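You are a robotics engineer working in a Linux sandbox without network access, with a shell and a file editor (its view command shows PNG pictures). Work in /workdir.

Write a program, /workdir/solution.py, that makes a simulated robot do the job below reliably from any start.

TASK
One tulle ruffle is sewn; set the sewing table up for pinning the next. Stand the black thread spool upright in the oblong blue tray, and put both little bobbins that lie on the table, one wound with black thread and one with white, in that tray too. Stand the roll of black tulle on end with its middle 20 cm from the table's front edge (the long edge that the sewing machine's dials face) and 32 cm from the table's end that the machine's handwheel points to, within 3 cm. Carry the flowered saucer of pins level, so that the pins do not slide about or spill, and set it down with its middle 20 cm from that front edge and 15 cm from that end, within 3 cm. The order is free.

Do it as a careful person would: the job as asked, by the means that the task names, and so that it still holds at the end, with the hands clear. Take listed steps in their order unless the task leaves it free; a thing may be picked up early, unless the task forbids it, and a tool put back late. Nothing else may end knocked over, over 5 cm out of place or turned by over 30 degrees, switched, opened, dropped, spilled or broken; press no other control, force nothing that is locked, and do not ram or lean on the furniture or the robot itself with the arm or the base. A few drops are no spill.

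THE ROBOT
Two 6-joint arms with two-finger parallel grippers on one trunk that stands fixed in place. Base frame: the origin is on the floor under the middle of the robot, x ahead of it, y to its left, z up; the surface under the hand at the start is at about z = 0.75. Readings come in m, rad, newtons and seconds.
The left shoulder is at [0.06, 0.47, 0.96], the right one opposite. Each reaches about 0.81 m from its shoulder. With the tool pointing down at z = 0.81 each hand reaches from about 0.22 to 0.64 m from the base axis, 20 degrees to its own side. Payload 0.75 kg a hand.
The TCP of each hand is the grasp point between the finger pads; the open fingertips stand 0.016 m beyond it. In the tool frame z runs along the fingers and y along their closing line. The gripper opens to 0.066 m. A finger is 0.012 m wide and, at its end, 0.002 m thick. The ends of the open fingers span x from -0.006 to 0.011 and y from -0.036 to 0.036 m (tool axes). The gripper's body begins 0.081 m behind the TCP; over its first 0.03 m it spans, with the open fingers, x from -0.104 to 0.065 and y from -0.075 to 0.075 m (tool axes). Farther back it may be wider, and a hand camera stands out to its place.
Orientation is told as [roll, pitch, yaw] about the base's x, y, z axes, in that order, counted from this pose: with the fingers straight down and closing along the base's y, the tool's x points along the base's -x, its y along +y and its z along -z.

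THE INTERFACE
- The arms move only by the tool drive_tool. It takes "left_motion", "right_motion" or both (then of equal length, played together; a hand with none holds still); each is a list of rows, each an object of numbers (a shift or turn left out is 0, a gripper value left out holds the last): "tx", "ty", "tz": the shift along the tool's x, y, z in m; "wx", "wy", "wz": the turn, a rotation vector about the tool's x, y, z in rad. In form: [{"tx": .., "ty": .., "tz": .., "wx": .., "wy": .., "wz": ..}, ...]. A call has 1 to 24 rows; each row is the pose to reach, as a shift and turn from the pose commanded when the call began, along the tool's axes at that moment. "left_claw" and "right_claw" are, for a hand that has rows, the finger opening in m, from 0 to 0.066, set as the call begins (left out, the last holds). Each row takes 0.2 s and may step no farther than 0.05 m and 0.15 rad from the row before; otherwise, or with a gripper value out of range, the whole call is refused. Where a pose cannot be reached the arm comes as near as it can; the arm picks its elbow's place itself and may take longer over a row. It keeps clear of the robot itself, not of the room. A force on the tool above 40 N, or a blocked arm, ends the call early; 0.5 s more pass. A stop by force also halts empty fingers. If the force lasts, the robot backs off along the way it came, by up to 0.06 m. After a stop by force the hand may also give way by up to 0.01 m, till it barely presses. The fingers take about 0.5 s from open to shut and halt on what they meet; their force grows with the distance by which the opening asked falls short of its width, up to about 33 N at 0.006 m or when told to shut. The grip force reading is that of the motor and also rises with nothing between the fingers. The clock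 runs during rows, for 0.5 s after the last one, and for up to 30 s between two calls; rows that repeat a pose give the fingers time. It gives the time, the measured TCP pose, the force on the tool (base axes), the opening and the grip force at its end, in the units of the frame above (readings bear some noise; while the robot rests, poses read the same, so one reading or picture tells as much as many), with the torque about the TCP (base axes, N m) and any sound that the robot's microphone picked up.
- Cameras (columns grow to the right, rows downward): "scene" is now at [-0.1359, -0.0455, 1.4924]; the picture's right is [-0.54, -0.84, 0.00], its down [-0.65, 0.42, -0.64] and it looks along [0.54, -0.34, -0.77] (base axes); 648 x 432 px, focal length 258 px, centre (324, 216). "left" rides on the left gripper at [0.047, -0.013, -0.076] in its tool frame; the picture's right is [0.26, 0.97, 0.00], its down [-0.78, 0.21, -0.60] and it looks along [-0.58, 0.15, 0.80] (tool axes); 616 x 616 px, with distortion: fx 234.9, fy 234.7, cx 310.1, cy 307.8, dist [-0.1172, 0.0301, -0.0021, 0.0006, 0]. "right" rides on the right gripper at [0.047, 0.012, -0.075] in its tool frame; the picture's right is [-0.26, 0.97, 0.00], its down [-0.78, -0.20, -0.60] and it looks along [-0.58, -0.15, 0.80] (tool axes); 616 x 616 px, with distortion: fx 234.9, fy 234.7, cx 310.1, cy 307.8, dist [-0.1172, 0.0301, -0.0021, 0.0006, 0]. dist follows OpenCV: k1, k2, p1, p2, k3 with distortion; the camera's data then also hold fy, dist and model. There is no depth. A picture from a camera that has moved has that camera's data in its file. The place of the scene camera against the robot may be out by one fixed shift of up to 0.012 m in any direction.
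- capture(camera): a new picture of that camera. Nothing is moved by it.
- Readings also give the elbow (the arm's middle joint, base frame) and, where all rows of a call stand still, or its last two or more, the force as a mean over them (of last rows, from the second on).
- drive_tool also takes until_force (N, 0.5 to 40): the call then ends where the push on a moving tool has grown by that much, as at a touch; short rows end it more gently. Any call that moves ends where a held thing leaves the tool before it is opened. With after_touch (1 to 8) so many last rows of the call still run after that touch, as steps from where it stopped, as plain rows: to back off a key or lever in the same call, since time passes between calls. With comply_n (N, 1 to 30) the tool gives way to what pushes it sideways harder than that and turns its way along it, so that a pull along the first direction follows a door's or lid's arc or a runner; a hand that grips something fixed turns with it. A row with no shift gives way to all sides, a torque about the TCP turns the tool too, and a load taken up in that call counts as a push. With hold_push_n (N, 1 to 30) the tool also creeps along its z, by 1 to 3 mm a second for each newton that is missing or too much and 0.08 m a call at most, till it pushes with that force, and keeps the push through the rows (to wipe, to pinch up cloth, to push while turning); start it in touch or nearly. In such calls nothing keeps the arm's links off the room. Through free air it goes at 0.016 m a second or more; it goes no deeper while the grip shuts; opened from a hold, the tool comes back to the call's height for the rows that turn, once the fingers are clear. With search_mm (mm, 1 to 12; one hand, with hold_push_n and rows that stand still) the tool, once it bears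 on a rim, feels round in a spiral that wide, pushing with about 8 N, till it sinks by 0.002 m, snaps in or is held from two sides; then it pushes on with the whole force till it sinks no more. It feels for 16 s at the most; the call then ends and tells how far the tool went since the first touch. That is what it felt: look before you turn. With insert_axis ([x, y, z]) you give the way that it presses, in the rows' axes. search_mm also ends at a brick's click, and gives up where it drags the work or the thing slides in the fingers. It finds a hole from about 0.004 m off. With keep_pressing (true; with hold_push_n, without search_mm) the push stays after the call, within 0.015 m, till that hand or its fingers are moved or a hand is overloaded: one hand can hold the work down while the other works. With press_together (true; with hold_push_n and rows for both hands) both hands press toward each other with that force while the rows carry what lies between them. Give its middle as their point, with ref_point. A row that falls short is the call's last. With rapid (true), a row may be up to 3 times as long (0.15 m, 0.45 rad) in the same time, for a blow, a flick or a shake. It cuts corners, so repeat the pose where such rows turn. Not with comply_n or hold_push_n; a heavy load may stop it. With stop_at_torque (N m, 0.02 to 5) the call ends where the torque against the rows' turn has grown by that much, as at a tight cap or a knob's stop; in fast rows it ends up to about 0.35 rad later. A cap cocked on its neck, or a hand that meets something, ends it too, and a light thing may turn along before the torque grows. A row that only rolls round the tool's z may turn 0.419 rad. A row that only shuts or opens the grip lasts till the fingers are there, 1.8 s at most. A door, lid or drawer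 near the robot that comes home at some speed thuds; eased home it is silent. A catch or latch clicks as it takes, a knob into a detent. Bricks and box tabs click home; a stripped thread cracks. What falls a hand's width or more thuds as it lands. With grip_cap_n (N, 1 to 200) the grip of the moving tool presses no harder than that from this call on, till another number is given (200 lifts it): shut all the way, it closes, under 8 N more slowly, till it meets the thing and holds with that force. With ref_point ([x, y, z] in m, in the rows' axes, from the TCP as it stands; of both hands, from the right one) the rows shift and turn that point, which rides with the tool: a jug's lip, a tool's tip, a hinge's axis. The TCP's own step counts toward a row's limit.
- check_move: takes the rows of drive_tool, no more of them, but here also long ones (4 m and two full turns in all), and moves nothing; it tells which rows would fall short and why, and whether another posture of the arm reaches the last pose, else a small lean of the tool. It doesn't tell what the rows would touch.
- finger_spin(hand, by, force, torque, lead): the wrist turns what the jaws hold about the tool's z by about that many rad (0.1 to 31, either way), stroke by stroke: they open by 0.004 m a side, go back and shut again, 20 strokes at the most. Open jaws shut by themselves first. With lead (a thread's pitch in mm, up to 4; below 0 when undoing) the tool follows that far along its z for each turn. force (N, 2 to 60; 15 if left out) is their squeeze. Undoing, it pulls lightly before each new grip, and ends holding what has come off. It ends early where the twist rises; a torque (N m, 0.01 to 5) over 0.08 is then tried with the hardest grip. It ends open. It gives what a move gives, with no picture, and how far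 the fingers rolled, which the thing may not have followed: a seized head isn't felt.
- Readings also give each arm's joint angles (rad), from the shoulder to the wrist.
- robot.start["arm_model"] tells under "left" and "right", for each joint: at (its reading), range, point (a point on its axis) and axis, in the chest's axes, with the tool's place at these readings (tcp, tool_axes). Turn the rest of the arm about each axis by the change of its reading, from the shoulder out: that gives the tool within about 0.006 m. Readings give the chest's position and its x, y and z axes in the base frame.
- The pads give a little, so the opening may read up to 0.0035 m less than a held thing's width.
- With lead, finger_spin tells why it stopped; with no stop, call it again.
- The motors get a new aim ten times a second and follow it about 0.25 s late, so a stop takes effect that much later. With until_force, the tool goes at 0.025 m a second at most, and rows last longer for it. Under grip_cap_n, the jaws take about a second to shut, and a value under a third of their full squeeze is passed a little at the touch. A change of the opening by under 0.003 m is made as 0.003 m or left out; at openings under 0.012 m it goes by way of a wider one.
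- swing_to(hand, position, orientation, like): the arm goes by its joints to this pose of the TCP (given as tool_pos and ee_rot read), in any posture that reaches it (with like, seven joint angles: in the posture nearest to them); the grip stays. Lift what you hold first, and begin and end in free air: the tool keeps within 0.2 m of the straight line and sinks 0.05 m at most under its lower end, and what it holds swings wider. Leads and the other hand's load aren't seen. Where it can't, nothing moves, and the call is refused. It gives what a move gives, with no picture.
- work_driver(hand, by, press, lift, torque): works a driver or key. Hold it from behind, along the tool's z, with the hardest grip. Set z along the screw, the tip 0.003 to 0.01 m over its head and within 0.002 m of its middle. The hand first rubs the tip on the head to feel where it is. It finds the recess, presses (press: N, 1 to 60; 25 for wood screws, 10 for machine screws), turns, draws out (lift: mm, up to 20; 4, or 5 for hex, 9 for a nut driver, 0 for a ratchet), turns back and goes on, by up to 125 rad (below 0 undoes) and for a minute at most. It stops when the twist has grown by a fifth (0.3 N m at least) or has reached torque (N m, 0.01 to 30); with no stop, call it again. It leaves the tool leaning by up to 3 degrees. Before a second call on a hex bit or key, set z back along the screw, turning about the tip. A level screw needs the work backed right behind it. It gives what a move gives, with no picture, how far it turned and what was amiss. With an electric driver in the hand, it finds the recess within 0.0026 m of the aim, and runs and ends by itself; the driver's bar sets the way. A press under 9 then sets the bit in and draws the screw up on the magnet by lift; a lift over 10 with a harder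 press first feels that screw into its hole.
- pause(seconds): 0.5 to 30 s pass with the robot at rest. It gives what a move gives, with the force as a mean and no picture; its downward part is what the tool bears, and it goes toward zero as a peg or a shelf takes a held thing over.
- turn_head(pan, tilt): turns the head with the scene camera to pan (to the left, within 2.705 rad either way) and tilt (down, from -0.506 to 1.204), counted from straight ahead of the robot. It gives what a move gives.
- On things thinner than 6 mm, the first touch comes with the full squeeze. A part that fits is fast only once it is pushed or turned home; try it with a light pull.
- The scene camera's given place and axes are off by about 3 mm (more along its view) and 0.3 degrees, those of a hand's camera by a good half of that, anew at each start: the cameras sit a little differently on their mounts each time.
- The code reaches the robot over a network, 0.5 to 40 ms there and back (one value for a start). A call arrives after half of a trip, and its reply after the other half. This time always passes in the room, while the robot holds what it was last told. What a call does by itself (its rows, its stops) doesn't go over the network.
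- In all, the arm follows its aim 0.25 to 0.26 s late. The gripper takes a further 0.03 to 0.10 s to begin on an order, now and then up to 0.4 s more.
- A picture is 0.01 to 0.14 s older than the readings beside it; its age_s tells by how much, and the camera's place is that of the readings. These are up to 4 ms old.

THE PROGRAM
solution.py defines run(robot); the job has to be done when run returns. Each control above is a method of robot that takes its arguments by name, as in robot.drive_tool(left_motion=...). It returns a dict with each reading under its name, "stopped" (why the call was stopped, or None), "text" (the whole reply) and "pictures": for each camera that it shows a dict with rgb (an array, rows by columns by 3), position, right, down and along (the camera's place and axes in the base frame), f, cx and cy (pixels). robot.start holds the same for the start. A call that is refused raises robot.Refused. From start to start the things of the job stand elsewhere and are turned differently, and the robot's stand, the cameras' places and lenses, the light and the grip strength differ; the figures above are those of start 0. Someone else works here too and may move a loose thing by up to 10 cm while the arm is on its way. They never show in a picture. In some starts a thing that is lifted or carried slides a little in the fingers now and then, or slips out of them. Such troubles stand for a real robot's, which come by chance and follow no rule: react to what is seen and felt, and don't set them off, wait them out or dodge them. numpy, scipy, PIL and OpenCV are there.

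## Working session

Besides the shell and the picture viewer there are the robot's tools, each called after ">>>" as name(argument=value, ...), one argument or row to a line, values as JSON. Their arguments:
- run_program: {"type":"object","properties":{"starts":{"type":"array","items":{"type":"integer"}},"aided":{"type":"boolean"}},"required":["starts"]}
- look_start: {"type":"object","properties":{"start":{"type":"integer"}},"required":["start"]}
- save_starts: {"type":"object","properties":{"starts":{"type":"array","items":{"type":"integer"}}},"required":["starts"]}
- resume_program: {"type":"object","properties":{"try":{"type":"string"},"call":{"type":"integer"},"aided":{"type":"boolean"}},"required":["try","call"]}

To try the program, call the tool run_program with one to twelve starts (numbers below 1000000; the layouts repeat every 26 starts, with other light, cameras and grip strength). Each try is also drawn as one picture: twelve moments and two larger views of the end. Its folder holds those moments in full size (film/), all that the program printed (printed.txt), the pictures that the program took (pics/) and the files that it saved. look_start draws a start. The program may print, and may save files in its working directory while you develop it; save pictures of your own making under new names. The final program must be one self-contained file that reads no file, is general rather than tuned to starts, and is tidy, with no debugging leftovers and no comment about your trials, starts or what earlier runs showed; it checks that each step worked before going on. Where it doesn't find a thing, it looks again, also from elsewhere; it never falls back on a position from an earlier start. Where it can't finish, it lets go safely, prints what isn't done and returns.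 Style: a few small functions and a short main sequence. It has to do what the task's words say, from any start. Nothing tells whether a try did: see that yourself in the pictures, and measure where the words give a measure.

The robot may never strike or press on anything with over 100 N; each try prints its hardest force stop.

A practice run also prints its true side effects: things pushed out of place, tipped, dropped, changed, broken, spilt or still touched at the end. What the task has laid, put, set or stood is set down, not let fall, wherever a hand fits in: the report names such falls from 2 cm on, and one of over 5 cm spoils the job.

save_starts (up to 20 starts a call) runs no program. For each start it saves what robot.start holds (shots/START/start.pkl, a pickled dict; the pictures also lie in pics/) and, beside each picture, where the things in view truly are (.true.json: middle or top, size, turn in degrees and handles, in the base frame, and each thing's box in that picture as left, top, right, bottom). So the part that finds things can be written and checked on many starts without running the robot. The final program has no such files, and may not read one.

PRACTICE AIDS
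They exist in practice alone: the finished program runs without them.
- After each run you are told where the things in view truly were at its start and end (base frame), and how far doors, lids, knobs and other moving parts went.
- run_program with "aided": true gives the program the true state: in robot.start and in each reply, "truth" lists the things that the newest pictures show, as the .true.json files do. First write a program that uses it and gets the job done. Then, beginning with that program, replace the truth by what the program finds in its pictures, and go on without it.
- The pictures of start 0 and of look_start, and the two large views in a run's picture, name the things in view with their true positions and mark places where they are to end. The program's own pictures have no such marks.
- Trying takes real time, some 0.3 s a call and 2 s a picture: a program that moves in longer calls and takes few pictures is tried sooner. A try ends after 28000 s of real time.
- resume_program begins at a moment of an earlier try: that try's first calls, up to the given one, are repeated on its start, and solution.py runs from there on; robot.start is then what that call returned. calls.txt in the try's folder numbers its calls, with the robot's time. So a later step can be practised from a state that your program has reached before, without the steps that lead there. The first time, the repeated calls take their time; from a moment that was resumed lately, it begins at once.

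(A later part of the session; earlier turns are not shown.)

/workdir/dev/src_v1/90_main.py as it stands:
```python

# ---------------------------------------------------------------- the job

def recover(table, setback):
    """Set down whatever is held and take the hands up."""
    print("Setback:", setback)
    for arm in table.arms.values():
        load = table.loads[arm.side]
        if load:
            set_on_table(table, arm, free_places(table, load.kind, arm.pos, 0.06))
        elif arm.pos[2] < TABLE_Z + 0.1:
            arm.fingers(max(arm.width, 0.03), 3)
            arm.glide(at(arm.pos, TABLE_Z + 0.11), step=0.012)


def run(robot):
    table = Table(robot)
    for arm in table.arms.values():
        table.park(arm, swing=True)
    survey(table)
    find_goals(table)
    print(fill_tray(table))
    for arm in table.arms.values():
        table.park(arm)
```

```bash
cd /workdir && cat src/30_arm.py src/40_plan.py src/50_table.py
```

```text
# ---------------------------------------------------------------- arms

class Arm:
    """One arm. Its joints stick within a band round their aims, so the aims are set ahead by that band."""

    JOINTS = [0, 1, 3, 4, 5, 6]

    def __init__(self, robot, side):
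        self.robot, self.side = robot, side
        self.sign = 1 if side == "left" else -1
        model, chest = robot.start["arm_model"][side], np.array(robot.start["chest position"])
        self.zero, self.limits, points, axes = (np.array(model[k])[self.JOINTS] for k in ("at", "range", "point", "axis"))
        self.points, self.axes = points + chest, unit(axes)
        self.home = model["tcp"] + chest, Rotation.from_matrix(np.transpose(model["tool_axes"])).as_matrix()
        self.shoulder = self.points[1]
        self.read(robot.start)
        self.aim, self.edge, self.load = self.q, np.zeros(6), None

    def read(self, reply):
        self.pos = np.array(reply[self.side + "_tool_pos"])
        self.rot = Rotation.from_euler("xyz", reply[self.side + "_ee_rot"]).as_matrix() @ TOOL_DOWN
        self.width = reply[self.side + "_gripper_width"]
        angles = np.array(reply[self.side + "_joint angles"])[self.JOINTS]
        exact = self.inverse(self.pos, self.rot, angles, margin=-1)
        self.q = exact if exact is not None and np.abs(exact - angles).max() < 0.03 else angles

    def forward(self, q):
        """The tool's place, axes and Jacobian at joint angles q."""
        rot, shift, axes, points = np.eye(3), np.zeros(3), [], []
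        for axis, point, angle in zip(self.axes, self.points, q - self.zero):
            axes.append(rot @ axis)
            points.append(rot @ point + shift)
            rot = rot @ turn(axis * angle)
            shift = points[-1] - rot @ point
        pos, axes = rot @ self.home[0] + shift, np.array(axes)
        return pos, rot @ self.home[1], np.c_[np.cross(axes, pos - points), axes].T

    def inverse(self, pos, rot, q, margin=0.08):
        """Joint angles near q for a pose; None if there are none that far within the joints' limits."""
        for _ in range(30):
            now_pos, now_rot, jacobian = self.forward(q)
            miss = np.r_[pos - now_pos, turn_between(now_rot, rot)]
            if np.abs(miss).max() < 1e-5:
                free = np.minimum(q - self.limits[:, 0], self.limits[:, 1] - q)
                return q if free.min() > margin and free[2] > 3 * margin else None
            step = np.linalg.solve(jacobian.T @ jacobian + 1e-6 * np.eye(6), jacobian.T @ miss)
            q = q + step * min(1, 0.4 / np.abs(step).max())
        return None

    def bearing(self, place):
        return math.atan2(place[1] - self.shoulder[1], place[0] - self.shoulder[0])

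    def attitude(self):
        """The heading and lean that the tool has now."""
        bearing = self.bearing(self.pos)
        heading = bearing + math.remainder(math.atan2(-self.rot[0, 1], self.rot[1, 1]) - bearing, math.tau)
        return heading, math.atan2(self.rot[:, 2] @ along(heading), -self.rot[2, 2])

    def stretch(self, pos, rot):
        """How far the wrist would be from the shoulder, as a share of the arm's length."""
        upper, fore, hand = length(np.diff([*self.points[[1, 2, 4]], self.home[0]], axis=0))
        return length(pos - hand * rot[..., 2] - self.shoulder) / (upper + fore)

    def posture(self, pos, rot):
        """Joint angles for a pose, with the elbow up and the wrist not flipped; None if it is out of reach."""
        bearing = self.bearing(pos)
        seed = np.array([0.0, 0.4, 1.2, 0.0, 1.4, 0.0])
        seed[0] = self.bearing(self.forward(seed)[0]) - bearing
        start = self.forward(seed)[:2]
        path = self.line(start, (pos, rot), seed, (0.25, 0.5, 0.75))
        return path and self.inverse(pos, rot, path[-1])

    def band(self, q):
        """By how much an aim leads its joint: the middle and half width of the band (rad)."""
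        pos, rot, _ = self.forward(q)
        lever = length((pos - 0.11 * rot[:, 2] - self.shoulder)[:2])
        return (np.array([0, -45 * (lever - 0.25), -2, 0, -1, 0]) / 1000,
                np.array([5, 11 + 54 * lever, 13, 4, 7, 4]) / 2000)

    def line(self, start, end, q, fractions):
        """Joint angles along the straight line between two poses; None if it leaves the arm's reach."""
        twist, path = turn_between(start[1], end[1]), []
        for t in fractions:
            q = self.inverse(start[0] + (end[0] - start[0]) * t, turn(twist * t) @ start[1], q, margin=0.02)
            if q is None:
                return None
            path.append(q)
        return path

    def lead(self, path):
        """The aims that make the joints follow a path."""
        middle, half = self.band(self.q)
        extra = np.clip(self.aim - self.q - middle - self.edge * half, -0.02, 0.02)
        anchor, aims = self.q, []
        for q in path:
            moves = np.abs(q - anchor) > 0.001
            self.edge, anchor = np.where(moves, np.sign(q - anchor), self.edge), np.where(moves, q, anchor)
            middle, half = self.band(q)
            aims.append(q + middle + self.edge * half + extra)
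        return aims

    def drive(self, aims, opening=None, **options):
        pos, rot, _ = self.forward(self.aim)
        rows = []
        for aim in aims:
            to_pos, to_rot, _ = self.forward(aim)
            row = np.r_[(to_pos - pos) @ rot, turn_between(rot, to_rot) @ rot]
            rows.append(dict(zip(("tx", "ty", "tz", "wx", "wy", "wz"), row.tolist())))
        options[self.side + "_motion"] = rows
        if opening is not None:
            options[self.side + "_claw"] = float(opening)
        self.arrive(self.robot.drive_tool(**options), aims[-1])

    def arrive(self, reply, aim):
        self.read(reply)
        self.aim = aim
        if reply["stopped"] or "out of reach" in reply["text"] or np.abs(aim - self.q).max() > 0.1:
            self.aim, self.edge = self.q, np.zeros(6)
            raise Setback(f"the {self.side} arm did not get there ({reply['stopped'] or 'it fell short'})")

    def glide(self, pos, rot=None, step=0.022, **options):
        """Go straight to a pose, gently at both ends, by at most step (m) a row."""
        rot = self.rot if rot is None else rot
        twist = turn_between(self.rot, rot)
        count = math.ceil(1.5 * max(length(pos - self.pos), 0.25 * length(twist)) / step) + 2
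        if count > 24:
            self.glide((self.pos + pos) / 2, turn(twist / 2) @ self.rot, step, **options)
            return self.glide(pos, rot, step, **options)
        t = np.arange(1, count + 1) / count
        path = self.line((self.pos, self.rot), (pos, rot), self.q, t * t * (3 - 2 * t))
        if path is None:
            raise Setback(f"the way is out of the {self.side} arm's reach")
        return self.drive(self.lead(path), **options)

    def swing(self, pos, rot):
        """Go by the joints to a pose."""
        q = self.posture(pos, rot)
        if q is None:
            raise Setback(f"the pose is out of the {self.side} arm's reach")
        self.edge = np.zeros(6)
        angles = Rotation.from_matrix(rot @ TOOL_DOWN).as_euler("xyz")
        self.arrive(self.robot.swing_to(hand=self.side, position=pos.tolist(), orientation=angles.tolist(),
                                        like=np.insert(q, 2, 0.0).tolist()), q)

    def fingers(self, opening, rows=4, **options):
        self.drive([self.aim] * rows, opening, **options)


# ---------------------------------------------------------------- keeping clear

Block = namedtuple("Block", "centre half yaw radius top")  # an upright box with rounded corners
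BASE_PLATE = Block((-0.1, 0.0), (0.28, 0.6), 0.0, 0.0, 0.833)


def block_of(kind, place):
    return Block(place[:2], (0.0, 0.0), 0.0, SIZES[kind][0], TABLE_Z + SIZES[kind][1])


def tray_walls(tray):
    axes, inner = turn(UP * tray.yaw)[:2, :2], TRAY_HALF - TRAY_WALL / 2
    return [Block(tray.foot[:2] + axes @ (inner * side), inner * np.abs(side[::-1]), tray.yaw, TRAY_WALL / 2, TABLE_Z + TRAY_HEIGHT)
            for side in np.array([(1, 0), (-1, 0), (0, 1), (0, -1)])]


def gaps(points, blocks, most=0.06):
    """How far each point is from the nearest block, up to `most`; below 0 within one."""
    least = np.full(points.shape[:-1], most)
    x, y, z = np.moveaxis(points, -1, 0)
    for block in blocks:
        cos, sin, _ = along(block.yaw)
        span = np.abs([[cos, sin], [sin, cos]]) @ block.half + block.radius + most
        near = (z < block.top + most) & (np.abs(x - block.centre[0]) < span[0]) & (np.abs(y - block.centre[1]) < span[1])
        dx, dy, above = x[near] - block.centre[0], y[near] - block.centre[1], z[near] - block.top
        u, v = np.abs(dx * cos + dy * sin) - block.half[0], np.abs(dy * cos - dx * sin) - block.half[1]
        beside = signed_distance(u, v) - block.radius
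        least[near] = np.minimum(least[near], signed_distance(beside, above))
    return least


def signed_distance(u, v):
    """Distance from the quadrant in which both are below 0."""
    return np.hypot(np.maximum(u, 0), np.maximum(v, 0)) + np.minimum(np.maximum(u, v), 0)


def hand_points(opening):
    """Points on the fingers, their rail, the motor, the camera and the wrist, in the tool's axes."""
    sections = ((0.016, 0.002, 0.0055), (0.008, 0.006, 0.007), (0.0, 0.009, 0.0085), (-0.01, 0.012, 0.011), (-0.02, 0.015, 0.014),
                (-0.03, 0.018, 0.017), (-0.04, 0.021, 0.02), (-0.055, 0.024, 0.024), (-0.07, 0.027, 0.028))
    points = [(PAD_X + x * half, side * (opening / 2 + y * thick), z) for z, thick, half in sections
              for x in (-1, 0, 1) for y in (0, 1) for side in (-1, 1)]
    for xs, y, zs in (((-0.03, 0.03), 0.075, (-0.081, -0.12)), ((-0.104, -0.04), 0.025, (-0.085, -0.15)),
                      ((0.045, 0.065), 0.025, (-0.076, -0.1)), ((-0.04, 0.04), 0.03, (-0.16, -0.22))):
        points += [(a, b, z) for a in np.linspace(*xs, 3) for b in np.linspace(-y, y, round(y * 80) + 1) for z in zs]
    return np.array(points)


Load = namedtuple("Load", "kind top up")  # a held thing: the middle of its top and its axis, in the tool's axes


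def load_points(load):
    radius, height = SIZES[load.kind]
    ring = load.top + around(16) @ level_axes(load.up) * radius
    return np.r_[ring, ring - load.up * height]


def clearance(pos, rot, shape, blocks):
    """The least gap of a shape that rides on the tool, less what the unsure tilt of the hand may take of it."""
    return (gaps(pos[..., None, :] + shape @ np.swapaxes(rot, -1, -2), blocks, 0.025) - 0.05 * length(shape)).min(-1)


Stance = namedtuple("Stance", "cost pos heading lean")


def best_stance(arm, tops, costs, load, lean, shape, blocks, heading_cost):
    """The pose with the most room that brings the load's top to one of these places; None if there is none."""
    options = []
    for heading in arm.bearing(tops.mean(0)) + np.radians(np.arange(-108, 109, 12)):
        rot = tool_axes(heading, lean)
        pos = tops - rot @ load.top
        stretch = arm.stretch(pos + 0.06 * UP, rot)
        if stretch.min() > MAX_STRETCH:
            continue
        gap = clearance(pos, rot, shape, blocks)
        cost = (costs + 8 * np.maximum(1 - gap / 0.012, 0) ** 2 + (lean / 0.3) ** 2 + heading_cost(heading)
                + 30 * np.maximum(stretch - 0.85, 0) + 0.1 * (heading - arm.bearing(tops[0])) ** 2)
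        options += [Stance(cost[i], pos[i], heading, lean) for i in np.flatnonzero((gap > -0.002) & (stretch < MAX_STRETCH))]
    for stance in sorted(options, key=lambda option: option.cost)[:12]:
        if all(arm.posture(stance.pos + UP * rise, tool_axes(stance.heading, lean)) is not None for rise in (0, 0.08)):
            return stance
    return None


def travel(arm, pos, heading, lean, shape, blocks, lowest, step=0.035):
    """Take the tool to a pose by the lowest way that is clear, but not below the height `lowest`."""
    turns = np.linspace(arm.attitude(), (heading, lean), 17)
    rots = np.array([tool_axes(*attitude) for attitude in turns])
    aside = np.cross(UP, pos - arm.pos) / max(length((pos - arm.pos)[:2]), 0.1)
    ways = []
    for rise in (0, 0.02, 0.045, 0.08, 0.13, 0.19):
        for detour in (0, 0.05, -0.05, 0.1, -0.1):
            way = np.linspace(*(at(p, max(p[2], lowest + rise)) for p in (arm.pos, pos)), 17)
            way += np.outer(1 - np.abs(np.linspace(-1, 1, 17)), aside * detour)
            gap, stretch = clearance(way, rots, shape, blocks).min(), arm.stretch(way, rots).max()
            if stretch < 0.99:
                ways.append((20 * max(0.015 - gap, 0) + 3 * max(stretch - MAX_STRETCH, 0) + rise + 0.3 * abs(detour), way, detour))
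    if not ways:
        raise Setback(f"no way there for the {arm.side} arm")
    _, way, detour = min(ways, key=lambda option: option[0])
    if way[0, 2] > arm.pos[2] + 0.004:
        arm.glide(way[0], step=step)
    if detour or abs(turns[-1, 0] - turns[0, 0]) > 2:
        arm.glide(way[8], rots[8], step)
    arm.glide(way[-1], rots[-1], step)
    if way[-1, 2] > pos[2] + 0.001:
        arm.glide(pos, rots[-1], step / 2)


# ---------------------------------------------------------------- the table and what is on it

SMALL_AREA = np.array([0.17, -0.5]), np.array([0.62, 0.48])
LARGE_AREA = np.array([0.15, -0.68]), np.array([0.98, 0.12])
Sight = namedtuple("Sight", "view tray loose inside")


class Table:
    """The robot at the table, and where it last saw each thing. Things in the tray are kept in the tray's axes."""

    def __init__(self, robot):
        self.robot = robot
        self.arms = {side: Arm(robot, side) for side in ("right", "left")}
        self.corner = self.tray = self.roll = self.saucer = self.head = None
        self.loose, self.contents = [], []
        self.shunned = []

    def place(self, from_front, from_end):
        foot, yaw = self.corner
        return foot + turn(UP * yaw) @ (from_front, from_end, 0)

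    def from_tray(self, local):
        return self.tray.foot + local @ turn(UP * self.tray.yaw).T

    def to_tray(self, point):
        return (point - self.tray.foot) @ turn(UP * self.tray.yaw)

    def blocks(self, but=None):
        """What is in the way, apart from the thing whose top is at `but`."""
        things = [(thing.kind, thing.top) for thing in self.loose] + [("roll", self.roll), ("saucer", self.saucer)]
        blocks = [BASE_PLATE] + [block_of(kind, top) for kind, top in things if top is not None and top is not but]
        if self.tray:
            blocks += tray_walls(self.tray) + [block_of(thing.kind, self.from_tray(thing.top)) for thing in self.contents]
        return blocks

    def move(self, arm, pos, heading, lean):
        """Travel with one arm, the other being parked."""
        self.park(self.arms["left" if arm.side == "right" else "right"])
        self.travel(arm, pos, heading, lean)

    def travel(self, arm, pos, heading, lean):
        """A load is carried slowly and low, an empty hand above the small things."""
        shape, load = hand_points(arm.width), arm.load
        if load:
            lowest = TABLE_Z + 0.015 + SIZES[load.kind][1] - load.top @ load.up
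            travel(arm, pos, heading, lean, np.r_[shape, load_points(load)], self.blocks(), lowest, 0.018)
        else:
            travel(arm, pos, heading, lean, shape, self.blocks(), TABLE_Z + 0.11)

    def park(self, arm, swing=False):
        pos = np.array([0.25, 0.56 * arm.sign, 1.02])
        heading = arm.bearing(pos)
        if swing:
            arm.swing(pos, tool_axes(heading, 0))
        elif length(arm.pos - pos) > 0.04:
            self.travel(arm, pos, heading, 0)

    def scene(self, pan, tilt):
        if self.head != (pan, tilt):
            self.robot.turn_head(pan=pan, tilt=tilt)
            self.head = pan, tilt
        return capture(self.robot, "scene")

    def look(self, arm):
        """Bring the tray and the small things up to date from a hand's picture. Returns the picture and what it shows."""
        view = capture(self.robot, arm.side)
        reach = 0.06 + view.pos[2] - TABLE_Z
        low, high = np.maximum(arm.pos[:2] - reach, SMALL_AREA[0]), np.minimum(arm.pos[:2] + reach, SMALL_AREA[1])
        tray = find_tray(view, low, high, self.tray) if not self.tray or length(arm.pos - self.tray.foot) < 0.17 else None
        self.tray = tray or self.tray
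        loose, inside = [], []
        for thing in find_small(view, low, high):
            if arm.load and length(unit(thing.top - view.pos) - unit(arm.pos + arm.rot @ arm.load.top - view.pos)) < 0.12:
                continue
            if not self.tray or (np.abs(self.to_tray(thing.top)[:2]) > TRAY_HALF).any():
                loose.append(thing)
            elif tray:
                inside.append(thing._replace(top=self.to_tray(thing.top)))
        self.loose, self.contents = merged(self.loose, loose, 0.05), merged(self.contents, inside, 0.02)
        return Sight(view, tray, self.loose[:len(loose)], self.contents[:len(inside)])


def merged(old, new, within):
    """The newly seen things, then those of the old that they don't stand for."""
    fresh, matches = list(new), {}
    pairs = sorted((length((a.top - b.top)[:2]) + 0.025 * ({a.black, b.black} == {True, False}), i, j)
                   for i, a in enumerate(new) for j, b in enumerate(old) if a.kind == b.kind)
    for distance, i, j in pairs:
        if distance < within and j not in matches and i not in matches.values():
            matches[j] = i
            if new[i].black is None:
                fresh[i] = new[i]._replace(black=old[j].black)
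    return fresh + [thing for j, thing in enumerate(old) if j not in matches]


def survey(table, need):
    """Look over the table with the head's camera, from other angles too while need() gives None. Returns need()."""
    for arm in table.arms.values():
        table.park(arm)
    for pan, tilt in ((-0.35, 0.85), (-0.1, 0.95), (-0.6, 0.75)):
        view = table.scene(pan, tilt)
        table.tray = table.tray or find_tray(view, *SMALL_AREA)
        saucer = find_saucer(view, *LARGE_AREA)
        table.saucer = saucer and view.onto(saucer.centre, TABLE_Z + SIZES["saucer"][1])
        table.roll = spot_roll(view, *LARGE_AREA)
        if need() is not None:
            break
    return need()


def find_corner(table):
    """Where the table's front edge meets its end, as the head's camera sees them, and how the table is turned."""
    survey(table, lambda: table.roll)
    front = end = None
    for pan, tilt in ((-0.35, 0.85), (-0.6, 0.75), (-0.15, 0.7)):
        end = end or find_table_edge(table.scene(pan, tilt), (0.35, -0.85), (0.9, -0.2), TABLE_Z, 1)
    for y, pan, tilt in ((0.22, 0.9, 0.75), (0.1, 1.1, 0.65), (0.35, 0.7, 0.85)):
        if not front:
            table.move(table.arms["left"], np.array([0.31, y, 0.95]), 0, 0.25)
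            front = find_table_edge(table.scene(pan, tilt), (0.0, 0.72), (0.4, 1.1), TABLE_Z - TOP_THICKNESS, 0)
    if not (front and end):
        raise Setback("the table's edges were not found")
    back, leftward = along(end[1]), along(end[1] + np.pi / 2)
    table.corner = at(back * (front[0] @ back) + leftward * (end[0] @ leftward), TABLE_Z), end[1]
    return True
```

```bash
cd /workdir && cat src/60_handle.py src/70_tray.py
```

```text
# ---------------------------------------------------------------- picking up and setting down

# How a thing is taken from above: the fingers' opening, the point of the tool that goes to the thing's axis, how far
# under the thing's top that is, the grip's force, what the fingers read once they hold it, and the opening to let go.
Grasp = namedtuple("Grasp", "opening point depth force widths release")
GRASPS = {"bobbin": Grasp(0.038, (PAD_X, 0, 0.011), 0.004, 7, (0.016, 0.024), 0.029),
          "spool": Grasp(0.046, (PAD_X, 0, 0.004), 0.019, 12, (0.021, 0.031), 0.04),
          "roll": Grasp(0.045, (PAD_X, 0.0285, 0), 0.010, 20, (0.018, 0.034), 0.045)}
LEANS = np.radians([0, 8, -8, 16, -16, 24, -24])


def planned_load(kind, lean):
    up = UP @ tool_axes(0, lean)
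    return Load(kind, GRASPS[kind].point + up * (GRASPS[kind].depth - 0.004 * abs(math.sin(lean))), up)


def pick_stance(table, arm, kind, top, lean):
    """Where to stand for a pick. Headings that were tried in vain are shunned."""
    def heading_cost(heading):
        return 0.5 * min(heading + 0.2, 0) ** 2 + 2 * sum(abs(heading - other) < 0.6 for other in table.shunned)

    return best_stance(arm, at(top, TABLE_Z + SIZES[kind][1])[None], 0, planned_load(kind, lean), lean,
                       hand_points(GRASPS[kind].opening), table.blocks(but=top), heading_cost)


def put_stance(table, arm, load, feet, costs, lean, heading, but=None):
    """Where to stand to set a load down on one of these places, turning it as little as may be."""
    shape = np.r_[hand_points(GRASPS[load.kind].release), load_points(load)]
    return best_stance(arm, feet + UP * SIZES[load.kind][1], costs, load, lean, shape, table.blocks(but),
                       lambda other: 0.2 * (other - heading) ** 2) if len(feet) else None


def plan_transfer(table, kind, top, places):
    """The arm and stance for a pick after which that arm can also set the thing down; None if there are none."""
    plans = []
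    for lean in LEANS:
        for arm in table.arms.values():
            bar = min((plan[0] for plan in plans), default=np.inf) - (lean / 0.3) ** 2
            pick = pick_stance(table, arm, kind, top, lean)
            put = pick and pick.cost < bar and put_stance(table, arm, planned_load(kind, lean), *places, lean, pick.heading, but=top)
            if put:
                plans.append((pick.cost + put.cost, arm, pick))
    return min(plans, key=lambda plan: plan[0])[1:] if plans else None


def holds(arm):
    low, high = GRASPS[arm.load.kind].widths
    return low < arm.width < high


def check_grip(arm):
    if not holds(arm):
        raise Setback(f"the {arm.load.kind} is not in the fingers")


def pick_up(table, arm, kind, top, stance, locate):
    """Come down on a thing step by step, looking anew at each step, and take it. locate(top) tells where its top is now."""
    grasp, load, rot = GRASPS[kind], planned_load(kind, stance.lean), tool_axes(stance.heading, stance.lean)
    clear = 0.028 - grasp.point[2] + grasp.depth
    table.shunned.append(stance.heading)
    table.move(arm, stance.pos + UP * (clear + 0.045), stance.heading, stance.lean)
    arm.fingers(grasp.opening, 2)
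    for rise, slack in ((clear + 0.045, 0.015), (clear, 0.004), (0, 0.003)):
        for attempt in range(3):
            if rise < clear + 0.01 or attempt:
                arm.glide(top - rot @ load.top + UP * rise, rot, 0.012)
            seen = locate(top)
            if seen is None and rise == 0 and kind == "roll":
                break
            if seen is None or length((seen - top)[:2]) > (0.035 if rise > clear else 0.012):
                raise Setback(f"the {kind} is not where it was")
            top = seen
            miss = top - rot @ load.top + UP * rise - arm.pos
            if length(miss[:2] if rise else miss) < slack:
                break
    arm.fingers(0.0, 6, grip_cap_n=grasp.force)
    measured = (top - arm.pos) @ arm.rot
    arm.load = load._replace(top=np.array([measured[0], load.top[1], measured[2]]))
    check_grip(arm)
    table.shunned.clear()
    return top


def lower(arm, pos, rot):
    """Go down to a pose and on in small steps, till the load is borne; then take the last push off."""
    arm.glide(pos + UP * 0.004, rot, 0.006)
    for _ in range(5):
        aim, height = arm.aim, arm.pos[2]
        arm.glide(at(pos, height - 0.0035), rot, 0.004)
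        if arm.pos[2] > height - 0.0012:
            arm.drive([aim])
            return


def let_go(arm):
    """Open a little and rise clear of what was held. Returns where its top is."""
    top, opening, arm.load = arm.pos + arm.rot @ arm.load.top, GRASPS[arm.load.kind].release, None
    arm.fingers(opening, 4)
    arm.glide(arm.pos + UP * 0.06, step=0.01)
    return top


def free_places(table, kind, centre, spread, but=None):
    """Places on the table round a centre, with a cost for their distance from it."""
    feet = plane(centre[:2] - spread, centre[:2] + spread + 0.001, TABLE_Z, spread / 3).reshape(-1, 3)
    tray = [Block(table.tray.foot[:2], TRAY_HALF, table.tray.yaw, 0.0, TABLE_Z + TRAY_HEIGHT)] if table.tray else []
    room = np.minimum(gaps(feet, table.blocks(but) + tray), (feet - table.place(0, 0))[:, :2].min(1) - 0.02)
    feet = feet[room > SIZES[kind][0] + 0.01]
    return feet, 10 * length((feet - centre)[:, :2]) / max(spread / 0.09, 0.3)


def set_on_table(table, arm, places):
    """Stand the load on one of these places. Returns where its top is."""
    heading, lean = arm.attitude()
    stance = put_stance(table, arm, arm.load, *places, lean, heading)
    if not stance:
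        raise Setback(f"there is no room for the {arm.load.kind}")
    table.move(arm, stance.pos + UP * 0.015, stance.heading, lean)
    check_grip(arm)
    lower(arm, stance.pos, tool_axes(stance.heading, lean))
    return let_go(arm)


# ---------------------------------------------------------------- bobbins and spool

RELAY = np.array([0.3, 0.0, TABLE_Z])  # both hands reach the table round here
# Places from which a hand looks for small things: side, x, y, heading (degrees).
LOOKOUTS = (("left", 0.31, 0.22, 0), ("right", 0.31, -0.2, 10), ("right", 0.33, -0.02, 40), ("right", 0.44, -0.18, 40),
            ("right", 0.3, -0.1, 90), ("right", 0.36, -0.36, 0), ("left", 0.4, 0.08, -20), ("left", 0.3, 0.02, -30),
            ("left", 0.42, 0.3, 30), ("left", 0.28, 0.3, -70))


def look_from(table, arm, pos, heading, lean):
    table.move(arm, pos, heading, lean)
    if not arm.load and arm.width < 0.06:
        arm.fingers(0.066, 2)
    return table.look(arm)


def visit(table, side, x, y, heading):
    look_from(table, table.arms[side], np.array([x, y, 0.95]), math.radians(heading), 0.25)


def look_into_tray(table, arm, swivel):
    """Look at the tray from a little beyond it, where the fingers don't hide it."""
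    heading = max(arm.bearing(table.tray.foot), -0.3) + swivel
    pos = at(table.tray.foot, TABLE_Z + 0.13) + 0.015 * along(heading)
    lean = next((lean for lean in LEANS if arm.stretch(pos, tool_axes(heading, lean)) < MAX_STRETCH), None)
    return Sight(None, None, [], []) if lean is None else look_from(table, arm, pos, heading, lean)


def tray_places(table, kind):
    """Places on the tray's floor, with a cost. Bobbins keep away from the place that is meant for the spool."""
    local = plane((-0.012, -0.032), (0.0121, 0.0321), TABLE_Z, 0.004).reshape(-1, 3) * [1, 1, 0] + UP * TRAY_FLOOR
    off = length(local[:, :2] - (-0.006, 0))
    return table.from_tray(local), 10 * np.maximum(1 - off / 0.035, 0) if kind == "bobbin" else 5 * off


def measure_load(arm, view):
    """See where a bobbin or spool sits in the fingers."""
    top = arm.pos + arm.rot @ arm.load.top
    for seen in find_flanges(view, top - 0.02, top + 0.02, top[2], SIZES[arm.load.kind][0])[:1]:
        arm.load = arm.load._replace(top=(seen - arm.pos) @ arm.rot)


def put_in_tray(table, arm):
    """Carry the load over the tray, look at both, and set it down on the floor."""
    (heading, lean), kind = arm.attitude(), arm.load.kind
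    for swivel in (0, 0.8, -0.8, 0):
        stance = put_stance(table, arm, arm.load, *tray_places(table, kind), lean, heading)
        if not stance:
            raise Setback(f"the {arm.side} hand finds no room in the tray")
        heading, rot = stance.heading, tool_axes(stance.heading, lean)
        spot = table.to_tray(stance.pos + rot @ arm.load.top)
        sight = look_from(table, arm, stance.pos + UP * 0.024, heading, lean)
        check_grip(arm)
        measure_load(arm, sight.view)
        pos = table.from_tray(spot) - rot @ arm.load.top
        if sight.tray and length(pos - stance.pos) < 0.018:
            arm.glide(pos + UP * 0.02, rot, 0.01)
            lower(arm, pos, rot)
            table.contents.append(Thing(kind, table.to_tray(let_go(arm)), kind == "spool" or None))
            return
        if not sight.tray:
            look_into_tray(table, arm, swivel)
    raise Setback("the tray was not seen well enough")


def wanted(thing, kind):
    return thing.kind == kind and thing.black is not False


def search(table, kind):
    """A bobbin, or a spool that may be the black one, outside the tray; None if no lookout shows one."""
    for lookout in (*LOOKOUTS, None):
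        found = [thing for thing in table.loose if wanted(thing, kind)]
        if found or not lookout:
            break
        visit(table, *lookout)
    return max(found, key=lambda thing: bool(thing.black), default=None)


def fetch(table, thing):
    """Take a bobbin or the spool to the tray, or first to where the other hand reaches it."""
    direct = plan_transfer(table, thing.kind, thing.top, tray_places(table, thing.kind))
    plan = direct or plan_transfer(table, thing.kind, thing.top, free_places(table, thing.kind, RELAY, 0.09, but=thing.top))
    if not plan:
        table.loose = [other for other in table.loose if other is not thing]
        raise Setback(f"no hand gets at the {thing.kind}")
    arm, stance = plan

    def locate(top):
        near = min((t.top for t in table.look(arm).loose if wanted(t, thing.kind)), key=lambda t: length(t - top), default=None)
        table.loose = [t for t in table.loose if t.top is not top]
        return near

    top = pick_up(table, arm, thing.kind, thing.top, stance, locate)
    table.loose = [other for other in table.loose if other.top is not top]
    arm.glide(arm.pos + UP * 0.02, step=0.008)
    if direct:
        put_in_tray(table, arm)
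    else:
        table.loose.append(thing._replace(top=set_on_table(table, arm, free_places(table, thing.kind, RELAY, 0.09))))


def missing_from_tray(table):
    """The kinds of thing that the tray still lacks, as seen from up to three sides."""
    arm = min(table.arms.values(), key=lambda arm: length(arm.shoulder - table.tray.foot) + 0.1 * length(arm.pos - table.tray.foot))
    expected, seen, found = len(table.contents), [], False
    for swivel in (0, 0.8, -0.8):
        sight = look_into_tray(table, arm, swivel)
        seen, found = merged(seen, sight.inside, 0.02), found or sight.tray
        if found and len(seen) >= expected:
            break
    table.contents = seen
    if not found:
        table.tray = None
        raise Setback("the tray is not where it was")
    count = {kind: sum(wanted(thing, kind) for thing in seen) for kind in ("bobbin", "spool")}
    return ["bobbin"] * (2 - count["bobbin"]) + ["spool"] * (1 - count["spool"])


def fill_tray(table):
    """True if the tray holds all three things; else fetch one of them."""
    if not table.tray and not survey(table, lambda: table.tray):
        for lookout in LOOKOUTS:
            if not table.tray:
                visit(table, *lookout)
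        if not table.tray:
            raise Setback("the tray was not found")
    if not table.loose and not table.contents:
        for lookout in LOOKOUTS[:2]:
            visit(table, *lookout)
    missing = missing_from_tray(table)
    if missing:
        thing = next(filter(None, (search(table, kind) for kind in dict.fromkeys(missing))), None)
        if not thing:
            raise Setback(f"no {' or '.join(dict.fromkeys(missing))} was found for the tray")
        fetch(table, thing)
    return not missing
```

```bash
cd /workdir && cat src/80_large.py src/90_main.py dev/wrap.py dev/hooks.py
```

```text
# ---------------------------------------------------------------- roll and saucer

NEAR_ENOUGH = 0.016  # what the head's camera may show of the 3 cm allowed


def hand_goal(goal, seen_by_head, seen_by_hand):
    """A goal as the hand has to aim for it: the head and the hand see the same thing a little apart."""
    shift = at(seen_by_hand - seen_by_head, 0)
    return goal + shift if length(shift) < 0.03 else goal


def place_roll(table):
    """True if the roll stands at its place; else take it there, with one finger in its core."""
    seen, goal = survey(table, lambda: table.roll), table.place(0.2, 0.32)
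    if seen is None:
        raise Setback("the roll was not found")
    if length((seen - goal)[:2]) < NEAR_ENOUGH:
        return True
    plan = plan_transfer(table, "roll", seen, free_places(table, "roll", goal, 0.009, but=seen))
    if not plan:
        raise Setback("no hand gets the roll to its place")
    arm, stance = plan

    def locate(top):
        circle = find_roll(capture(table.robot, arm.side), top - 0.13, top + 0.13)
        table.roll = circle.centre if circle else table.roll
        return circle and circle.centre

    top = pick_up(table, arm, "roll", seen, stance, locate)
    table.roll = None
    arm.glide(arm.pos + UP * 0.015, step=0.006)
    table.roll = set_on_table(table, arm, free_places(table, "roll", hand_goal(goal, seen, top), 0.009))
    return False


# The fingers take the saucer's sloping wall, one above the other. It hangs level when they point down by RIM_SLOPE;
# on the table they point down more steeply, so that their rail stays clear of it.
RIM_SLOPE, RIM_PITCH, RIM_OPENING = math.radians(29), math.radians(35), 0.022


def rim_pose(saucer, heading, pitch, back=0.0):
    """The pose with the saucer's wall between the fingers, or `back` m short of it."""
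    level = turn(np.cross(UP, saucer.normal))
    rot = level @ tool_axes(heading, np.pi / 2 - pitch, np.pi / 2)
    return saucer.centre - level @ (0.067 * along(heading) + 0.004 * UP) - rot @ (PAD_X, 0, back), rot


def saucer_headings(table, arm, start, goal):
    """Headings for taking and leaving the saucer, between which the wrist stays bent and the hand clear."""
    start, goal = (Circle(at(place, TABLE_Z + SIZES["saucer"][1]), UP, 1) for place in (start, goal))
    blocks, shape, options = table.blocks(but=table.saucer), hand_points(RIM_OPENING), []
    for first in np.radians([45, 60, 30, 75]):
        q = arm.posture(*rim_pose(start, first, RIM_PITCH))
        for last in np.radians([75, 60, 90]) if q is not None else ():
            path = arm.line(rim_pose(start, first, RIM_SLOPE), rim_pose(goal, last, RIM_SLOPE), q, np.linspace(0, 1, 9))
            if path:
                gap = min(clearance(*arm.forward(angles)[:2], shape, blocks) for angles in path)
                bend = np.abs(np.array(path)[:, 4])
                options.append((100 * max(0.012 - gap, 0) + 3 * max(0.6 - bend.min(), 0) + 3 * max(bend.max() - 1.7, 0)
                                + 0.02 * len(options), first, last))
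    way = np.linspace(start.centre, goal.centre, 30)
    if not options or gaps(way, blocks, 0.1).min() < SIZES["saucer"][0] + 0.005:
        raise Setback("there is no way for the saucer")
    return min(options)[1:]


def take_saucer(table, arm, heading):
    """Come up to the saucer's rim, looking anew at each step, and pinch it. Returns the rim as it was seen."""
    saucer = Circle(table.saucer, UP, 1)
    for back, rise, slack in ((0.08, 0.04, 0.02), (0.045, 0, 0.004), (0, 0, 0.003)):
        for _ in range(3):
            pos, rot = rim_pose(saucer, heading, RIM_PITCH, back)
            arm.glide(pos + UP * rise, rot, 0.02 if rise else 0.008)
            seen = trace_saucer(capture(table.robot, arm.side), saucer.centre, saucer.normal)
            if seen.share < 0.55 or seen.normal[2] < 0.98 or length(seen.centre - saucer.centre) > (0.04 if rise else 0.012):
                raise Setback("the saucer is not where it was")
            saucer = seen
            if length(rim_pose(saucer, heading, RIM_PITCH, back)[0] + UP * rise - arm.pos) < slack:
                break
    arm.fingers(0.0, 4, grip_cap_n=10)
    arm.fingers(0.0, 2, grip_cap_n=200)
    return saucer


def held_saucer(table, arm, held):
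    """The saucer's rim in the tool's axes, seen anew; it was last seen as `held`."""
    if not 0.0012 < arm.width < 0.008:
        raise Setback("the saucer is not in the fingers")
    seen = trace_saucer(capture(table.robot, arm.side), arm.pos + arm.rot @ held.centre, arm.rot @ held.normal)
    return Circle((seen.centre - arm.pos) @ arm.rot, seen.normal @ arm.rot, seen.share) if seen.share > 0.55 else held


def level_pose(held, centre, vertical, heading):
    """The pose that holds the saucer level with its rim's middle at `centre`."""
    rot = tool_axes(heading, np.pi / 2 - RIM_SLOPE, np.pi / 2)
    rot = turn(np.cross(rot @ held.normal, vertical)) @ rot
    return centre - rot @ held.centre, rot


def carry_saucer(table, arm, saucer, goal, headings):
    """Lift the saucer a little and carry it in short legs, levelling it after each; then lower it on the goal."""
    pos, rot = rim_pose(saucer, headings[0], RIM_SLOPE)
    held, end = Circle((saucer.centre - pos) @ rot, saucer.normal @ rot, 1), at(goal, TABLE_Z + SIZES["saucer"][1])
    shape = hand_points(0.003)
    for share in np.linspace(0, 1, 2 + int(length(end - saucer.centre) / 0.13)):
        heading = np.interp(share, (0, 1), headings)
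        pos, rot = level_pose(held, saucer.centre + (end - saucer.centre) * share + UP * 0.018, saucer.normal, heading)
        arm.glide(pos + UP * max(TABLE_Z + 0.012 - (pos + shape @ rot.T)[:, 2].min(), 0), rot, 0.011 if share else 0.004)
        held = held_saucer(table, arm, held)
    pos, rot = level_pose(held, end, saucer.normal, headings[1])
    arm.glide(pos, turn(along(headings[1] + np.pi / 2) * (RIM_PITCH - RIM_SLOPE)) @ rot, 0.004)


def leave_saucer(table, arm):
    """Open the fingers where the saucer is borne by the table, draw them off its rim and park."""
    if 0.0012 < arm.width < 0.008 and arm.pos[2] > TABLE_Z + 0.03:
        arm.glide(at(arm.pos, TABLE_Z + 0.026), step=0.004)
    if arm.pos[2] < TABLE_Z + 0.1:
        arm.fingers(RIM_OPENING / 2, 3)
        arm.fingers(RIM_OPENING, 3)
        arm.glide(arm.pos - 0.05 * arm.rot[:, 2], step=0.008)
    arm.glide(at(arm.pos, 0.97), step=0.03)
    table.park(arm, swing=True)


def place_saucer(table):
    """True if the saucer is at its place; else take it there."""
    seen, goal, arm = survey(table, lambda: table.saucer), table.place(0.2, 0.15), table.arms["right"]
    if seen is None:
        raise Setback("the saucer was not found")
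    if length((seen - goal)[:2]) < NEAR_ENOUGH:
        return True
    headings = saucer_headings(table, arm, seen, goal)
    pos, rot = rim_pose(Circle(seen, UP, 1), headings[0], RIM_PITCH, 0.08)
    arm.fingers(RIM_OPENING, 2)
    arm.swing(at(pos, 0.97), rot)
    try:
        saucer = take_saucer(table, arm, headings[0])
        carry_saucer(table, arm, saucer, hand_goal(goal, seen, saucer.centre), headings)
    finally:
        leave_saucer(table, arm)
    return False


# ---------------------------------------------------------------- the job

def recover(table):
    """Set down whatever is held and take the hands up."""
    for arm in table.arms.values():
        if arm.load and holds(arm):
            kind = arm.load.kind
            top = set_on_table(table, arm, free_places(table, kind, arm.pos, 0.09))
            if kind == "roll":
                table.roll = top
            else:
                table.loose.append(Thing(kind, top, None))
        elif arm.load:
            let_go(arm)
        elif arm.pos[2] < TABLE_Z + 0.1:
            arm.glide(at(arm.pos, TABLE_Z + 0.11), step=0.012)


def persist(table, step):
    """Repeat a step till it finds its work done, recovering from setbacks. Returns how many goes that took, or None."""
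    setbacks = 0
    for goes in range(1, 16):
        try:
            recover(table)
            if step(table):
                return goes
        except (Setback, table.robot.Refused) as setback:
            print("Setback:", setback)
            setbacks += 1
            if setbacks > 6:
                break
    return None


def run(robot):
    table = Table(robot)
    for arm in table.arms.values():
        table.park(arm, swing=True)
    steps = {"bobbins and spool into the tray": fill_tray, "roll to its place": place_roll, "saucer to its place": place_saucer}
    goes = dict.fromkeys(steps)
    if persist(table, find_corner):
        for _ in range(3):
            goes = {name: persist(table, step) for name, step in steps.items()}
            if set(goes.values()) <= {1, None}:
                break
    for arm in table.arms.values():
        table.park(arm)
    for name in steps:
        if not goes[name]:
            print("Not done:", name)


# ================= DEV ONLY
import pickle, time, traceback
LOG=[]; _F=[]; _print=print
def _out(*a): _F.append(' '.join(map(str,a)))
def print(*a): _out('#%d'%(len(LOG)-1),*a); _print(_F[-1][:150])
np.set_printoptions(precision=4,suppress=True,linewidth=200)
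class Rec:
    def __init__(s,robot):
        s.r=robot; s.start=robot.start; s.Refused=robot.Refused; LOG.append(('start',{},robot.start))
        if 'arm_model' not in s.start: s.start['arm_model']=pickle.load(open('/workdir/shots/0/start.pkl','rb'))['arm_model']
    def __getattr__(s,n):
        f=getattr(s.r,n)
        def g(**k):
            o=f(**k); LOG.append((n,k,o)); return o
        return g
def truth(name=None):
    for n,k,o in LOG[::-1]:
        if o.get('truth'): return [t for t in o['truth'] if (name is None or t['name']==name) and ('centre' in t or 'strip' in t['name'])]
    return []
_run=run
def run(robot):
    try: _run(Rec(robot))
    except Exception: _out(traceback.format_exc()); _print(traceback.format_exc()[-600:])
    finally:
        for n,k,o in LOG:
            for p in o.get('pictures',{}).values(): p['png']=cv2.imencode('.png',p['rgb'])[1]; p['rgb']=None
        open('trace.txt','w').write('\n'.join(_F)+'\n')
        pickle.dump(LOG,open('log.pkl','wb'))
def _mm(a): return np.round(np.array(a)*1e3).astype(int)
def _wrap(name,fmt):
    f=globals()[name]
    def g(*a,**k):
        n=len(LOG); r=f(*a,**k)
        try:
            s=fmt(r,*a,**k)
            if s: _out('#%d-%d %s %s'%(n,len(LOG)-1,name,s))
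        except Exception as e: _out('hook',name,repr(e))
        return r
    globals()[name]=g
_N={'bobbin':'wound bobbin','spool':'thread spool','roll':'tulle roll','saucer':'flowered saucer','tray':'bobbin tray'}
def _near(kind,p):
    T=[t for t in truth(_N[kind]) if 'foot_top_z' in t]
    return min(T,key=lambda t:length(np.array(t['centre'][:2])-p[:2])) if T else None
def _d(kind,p):
    t=_near(kind,p)
    if t is None: return ''
    c=np.array([*t['centre'][:2],t['centre'][2]+(SIZES[kind][1]/2 if kind!='tray' else -0.008)])
    return 'e%s%s'%(_mm(p-c),'T%d'%t['tilt'] if t['tilt'] else '')
_look=Table.look
def _look2(table,arm):
    s=_look(table,arm)
    _out('#%d look %s tcp%s tray %s | %s | in %s'%(len(LOG)-1,arm.side[0],_mm(arm.pos),s.tray and '%s%s'%(_mm(s.tray.foot),_d('tray',s.tray.foot)),' '.join('%s%s%s%s'%(t.kind[0],{True:'K',False:'Y',None:''}[t.black],_mm(t.top),_d(t.kind,t.top)) for t in s.loose),' '.join('%s%s'%(t.kind[0],_mm(t.top)) for t in s.inside)))
    return s
Table.look=_look2
_wrap('plan_transfer',lambda r,table,kind,*a:r and '%s %s h%.0f l%.0f c%.1f'%(kind,r[0].side,np.degrees(r[1].heading),np.degrees(r[1].lean),r[1].cost))
_wrap('put_stance',lambda r,table,arm,*a,**k:arm.load and r and 'h%.0f c%.1f pos%s'%(np.degrees(r.heading),r.cost,_mm(r.pos)))
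_wrap('pick_up',lambda r,table,arm,*a:'w%.4f top%s tcp%s'%(arm.width,_mm(arm.load.top),_mm(arm.pos)))
_wrap('measure_load',lambda r,arm,*a:'w%.4f top%s %s'%(arm.width,_mm(arm.load.top),_d(arm.load.kind,arm.pos+arm.rot@arm.load.top)))
_wrap('lower',lambda r,arm,pos,rot:'off%s'%_mm(arm.pos-pos))
_wrap('find_corner',lambda r,table:'%s %.1f'%(_mm(table.corner[0]),np.degrees(table.corner[1]))+''.join(' e%s'%_mm(table.corner[0]-t['top']+[0.14,0.818,0]) for t in truth('sewing table front strip')[:1]))
_wrap('survey',lambda r,table,need:' '.join('%s %s'%(k,None if p is None else '%s%s'%(_mm(p),_d(k,p))) for k,p in (('roll',table.roll),('saucer',table.saucer),('tray',table.tray and table.tray.foot))))
_wrap('find_roll',lambda r,*a:'None' if r is None else '%s%s %.2f'%(_mm(r.centre),_d('roll',r.centre),r.share))
_wrap('trace_saucer',lambda r,view,*a:view.rgb.shape[0]>500 and '%s%s n%s %.2f'%(_mm(r.centre),_d('saucer',r.centre),np.degrees(r.normal[:2]).round(1),r.share))
_wrap('held_saucer',lambda r,table,arm,*a:'w%.4f c%s pitch %.1f'%(arm.width,_mm(r.centre),np.degrees(math.asin(-r.normal[2]))))
_wrap('saucer_headings',lambda r,*a:str(np.degrees(r)))
```

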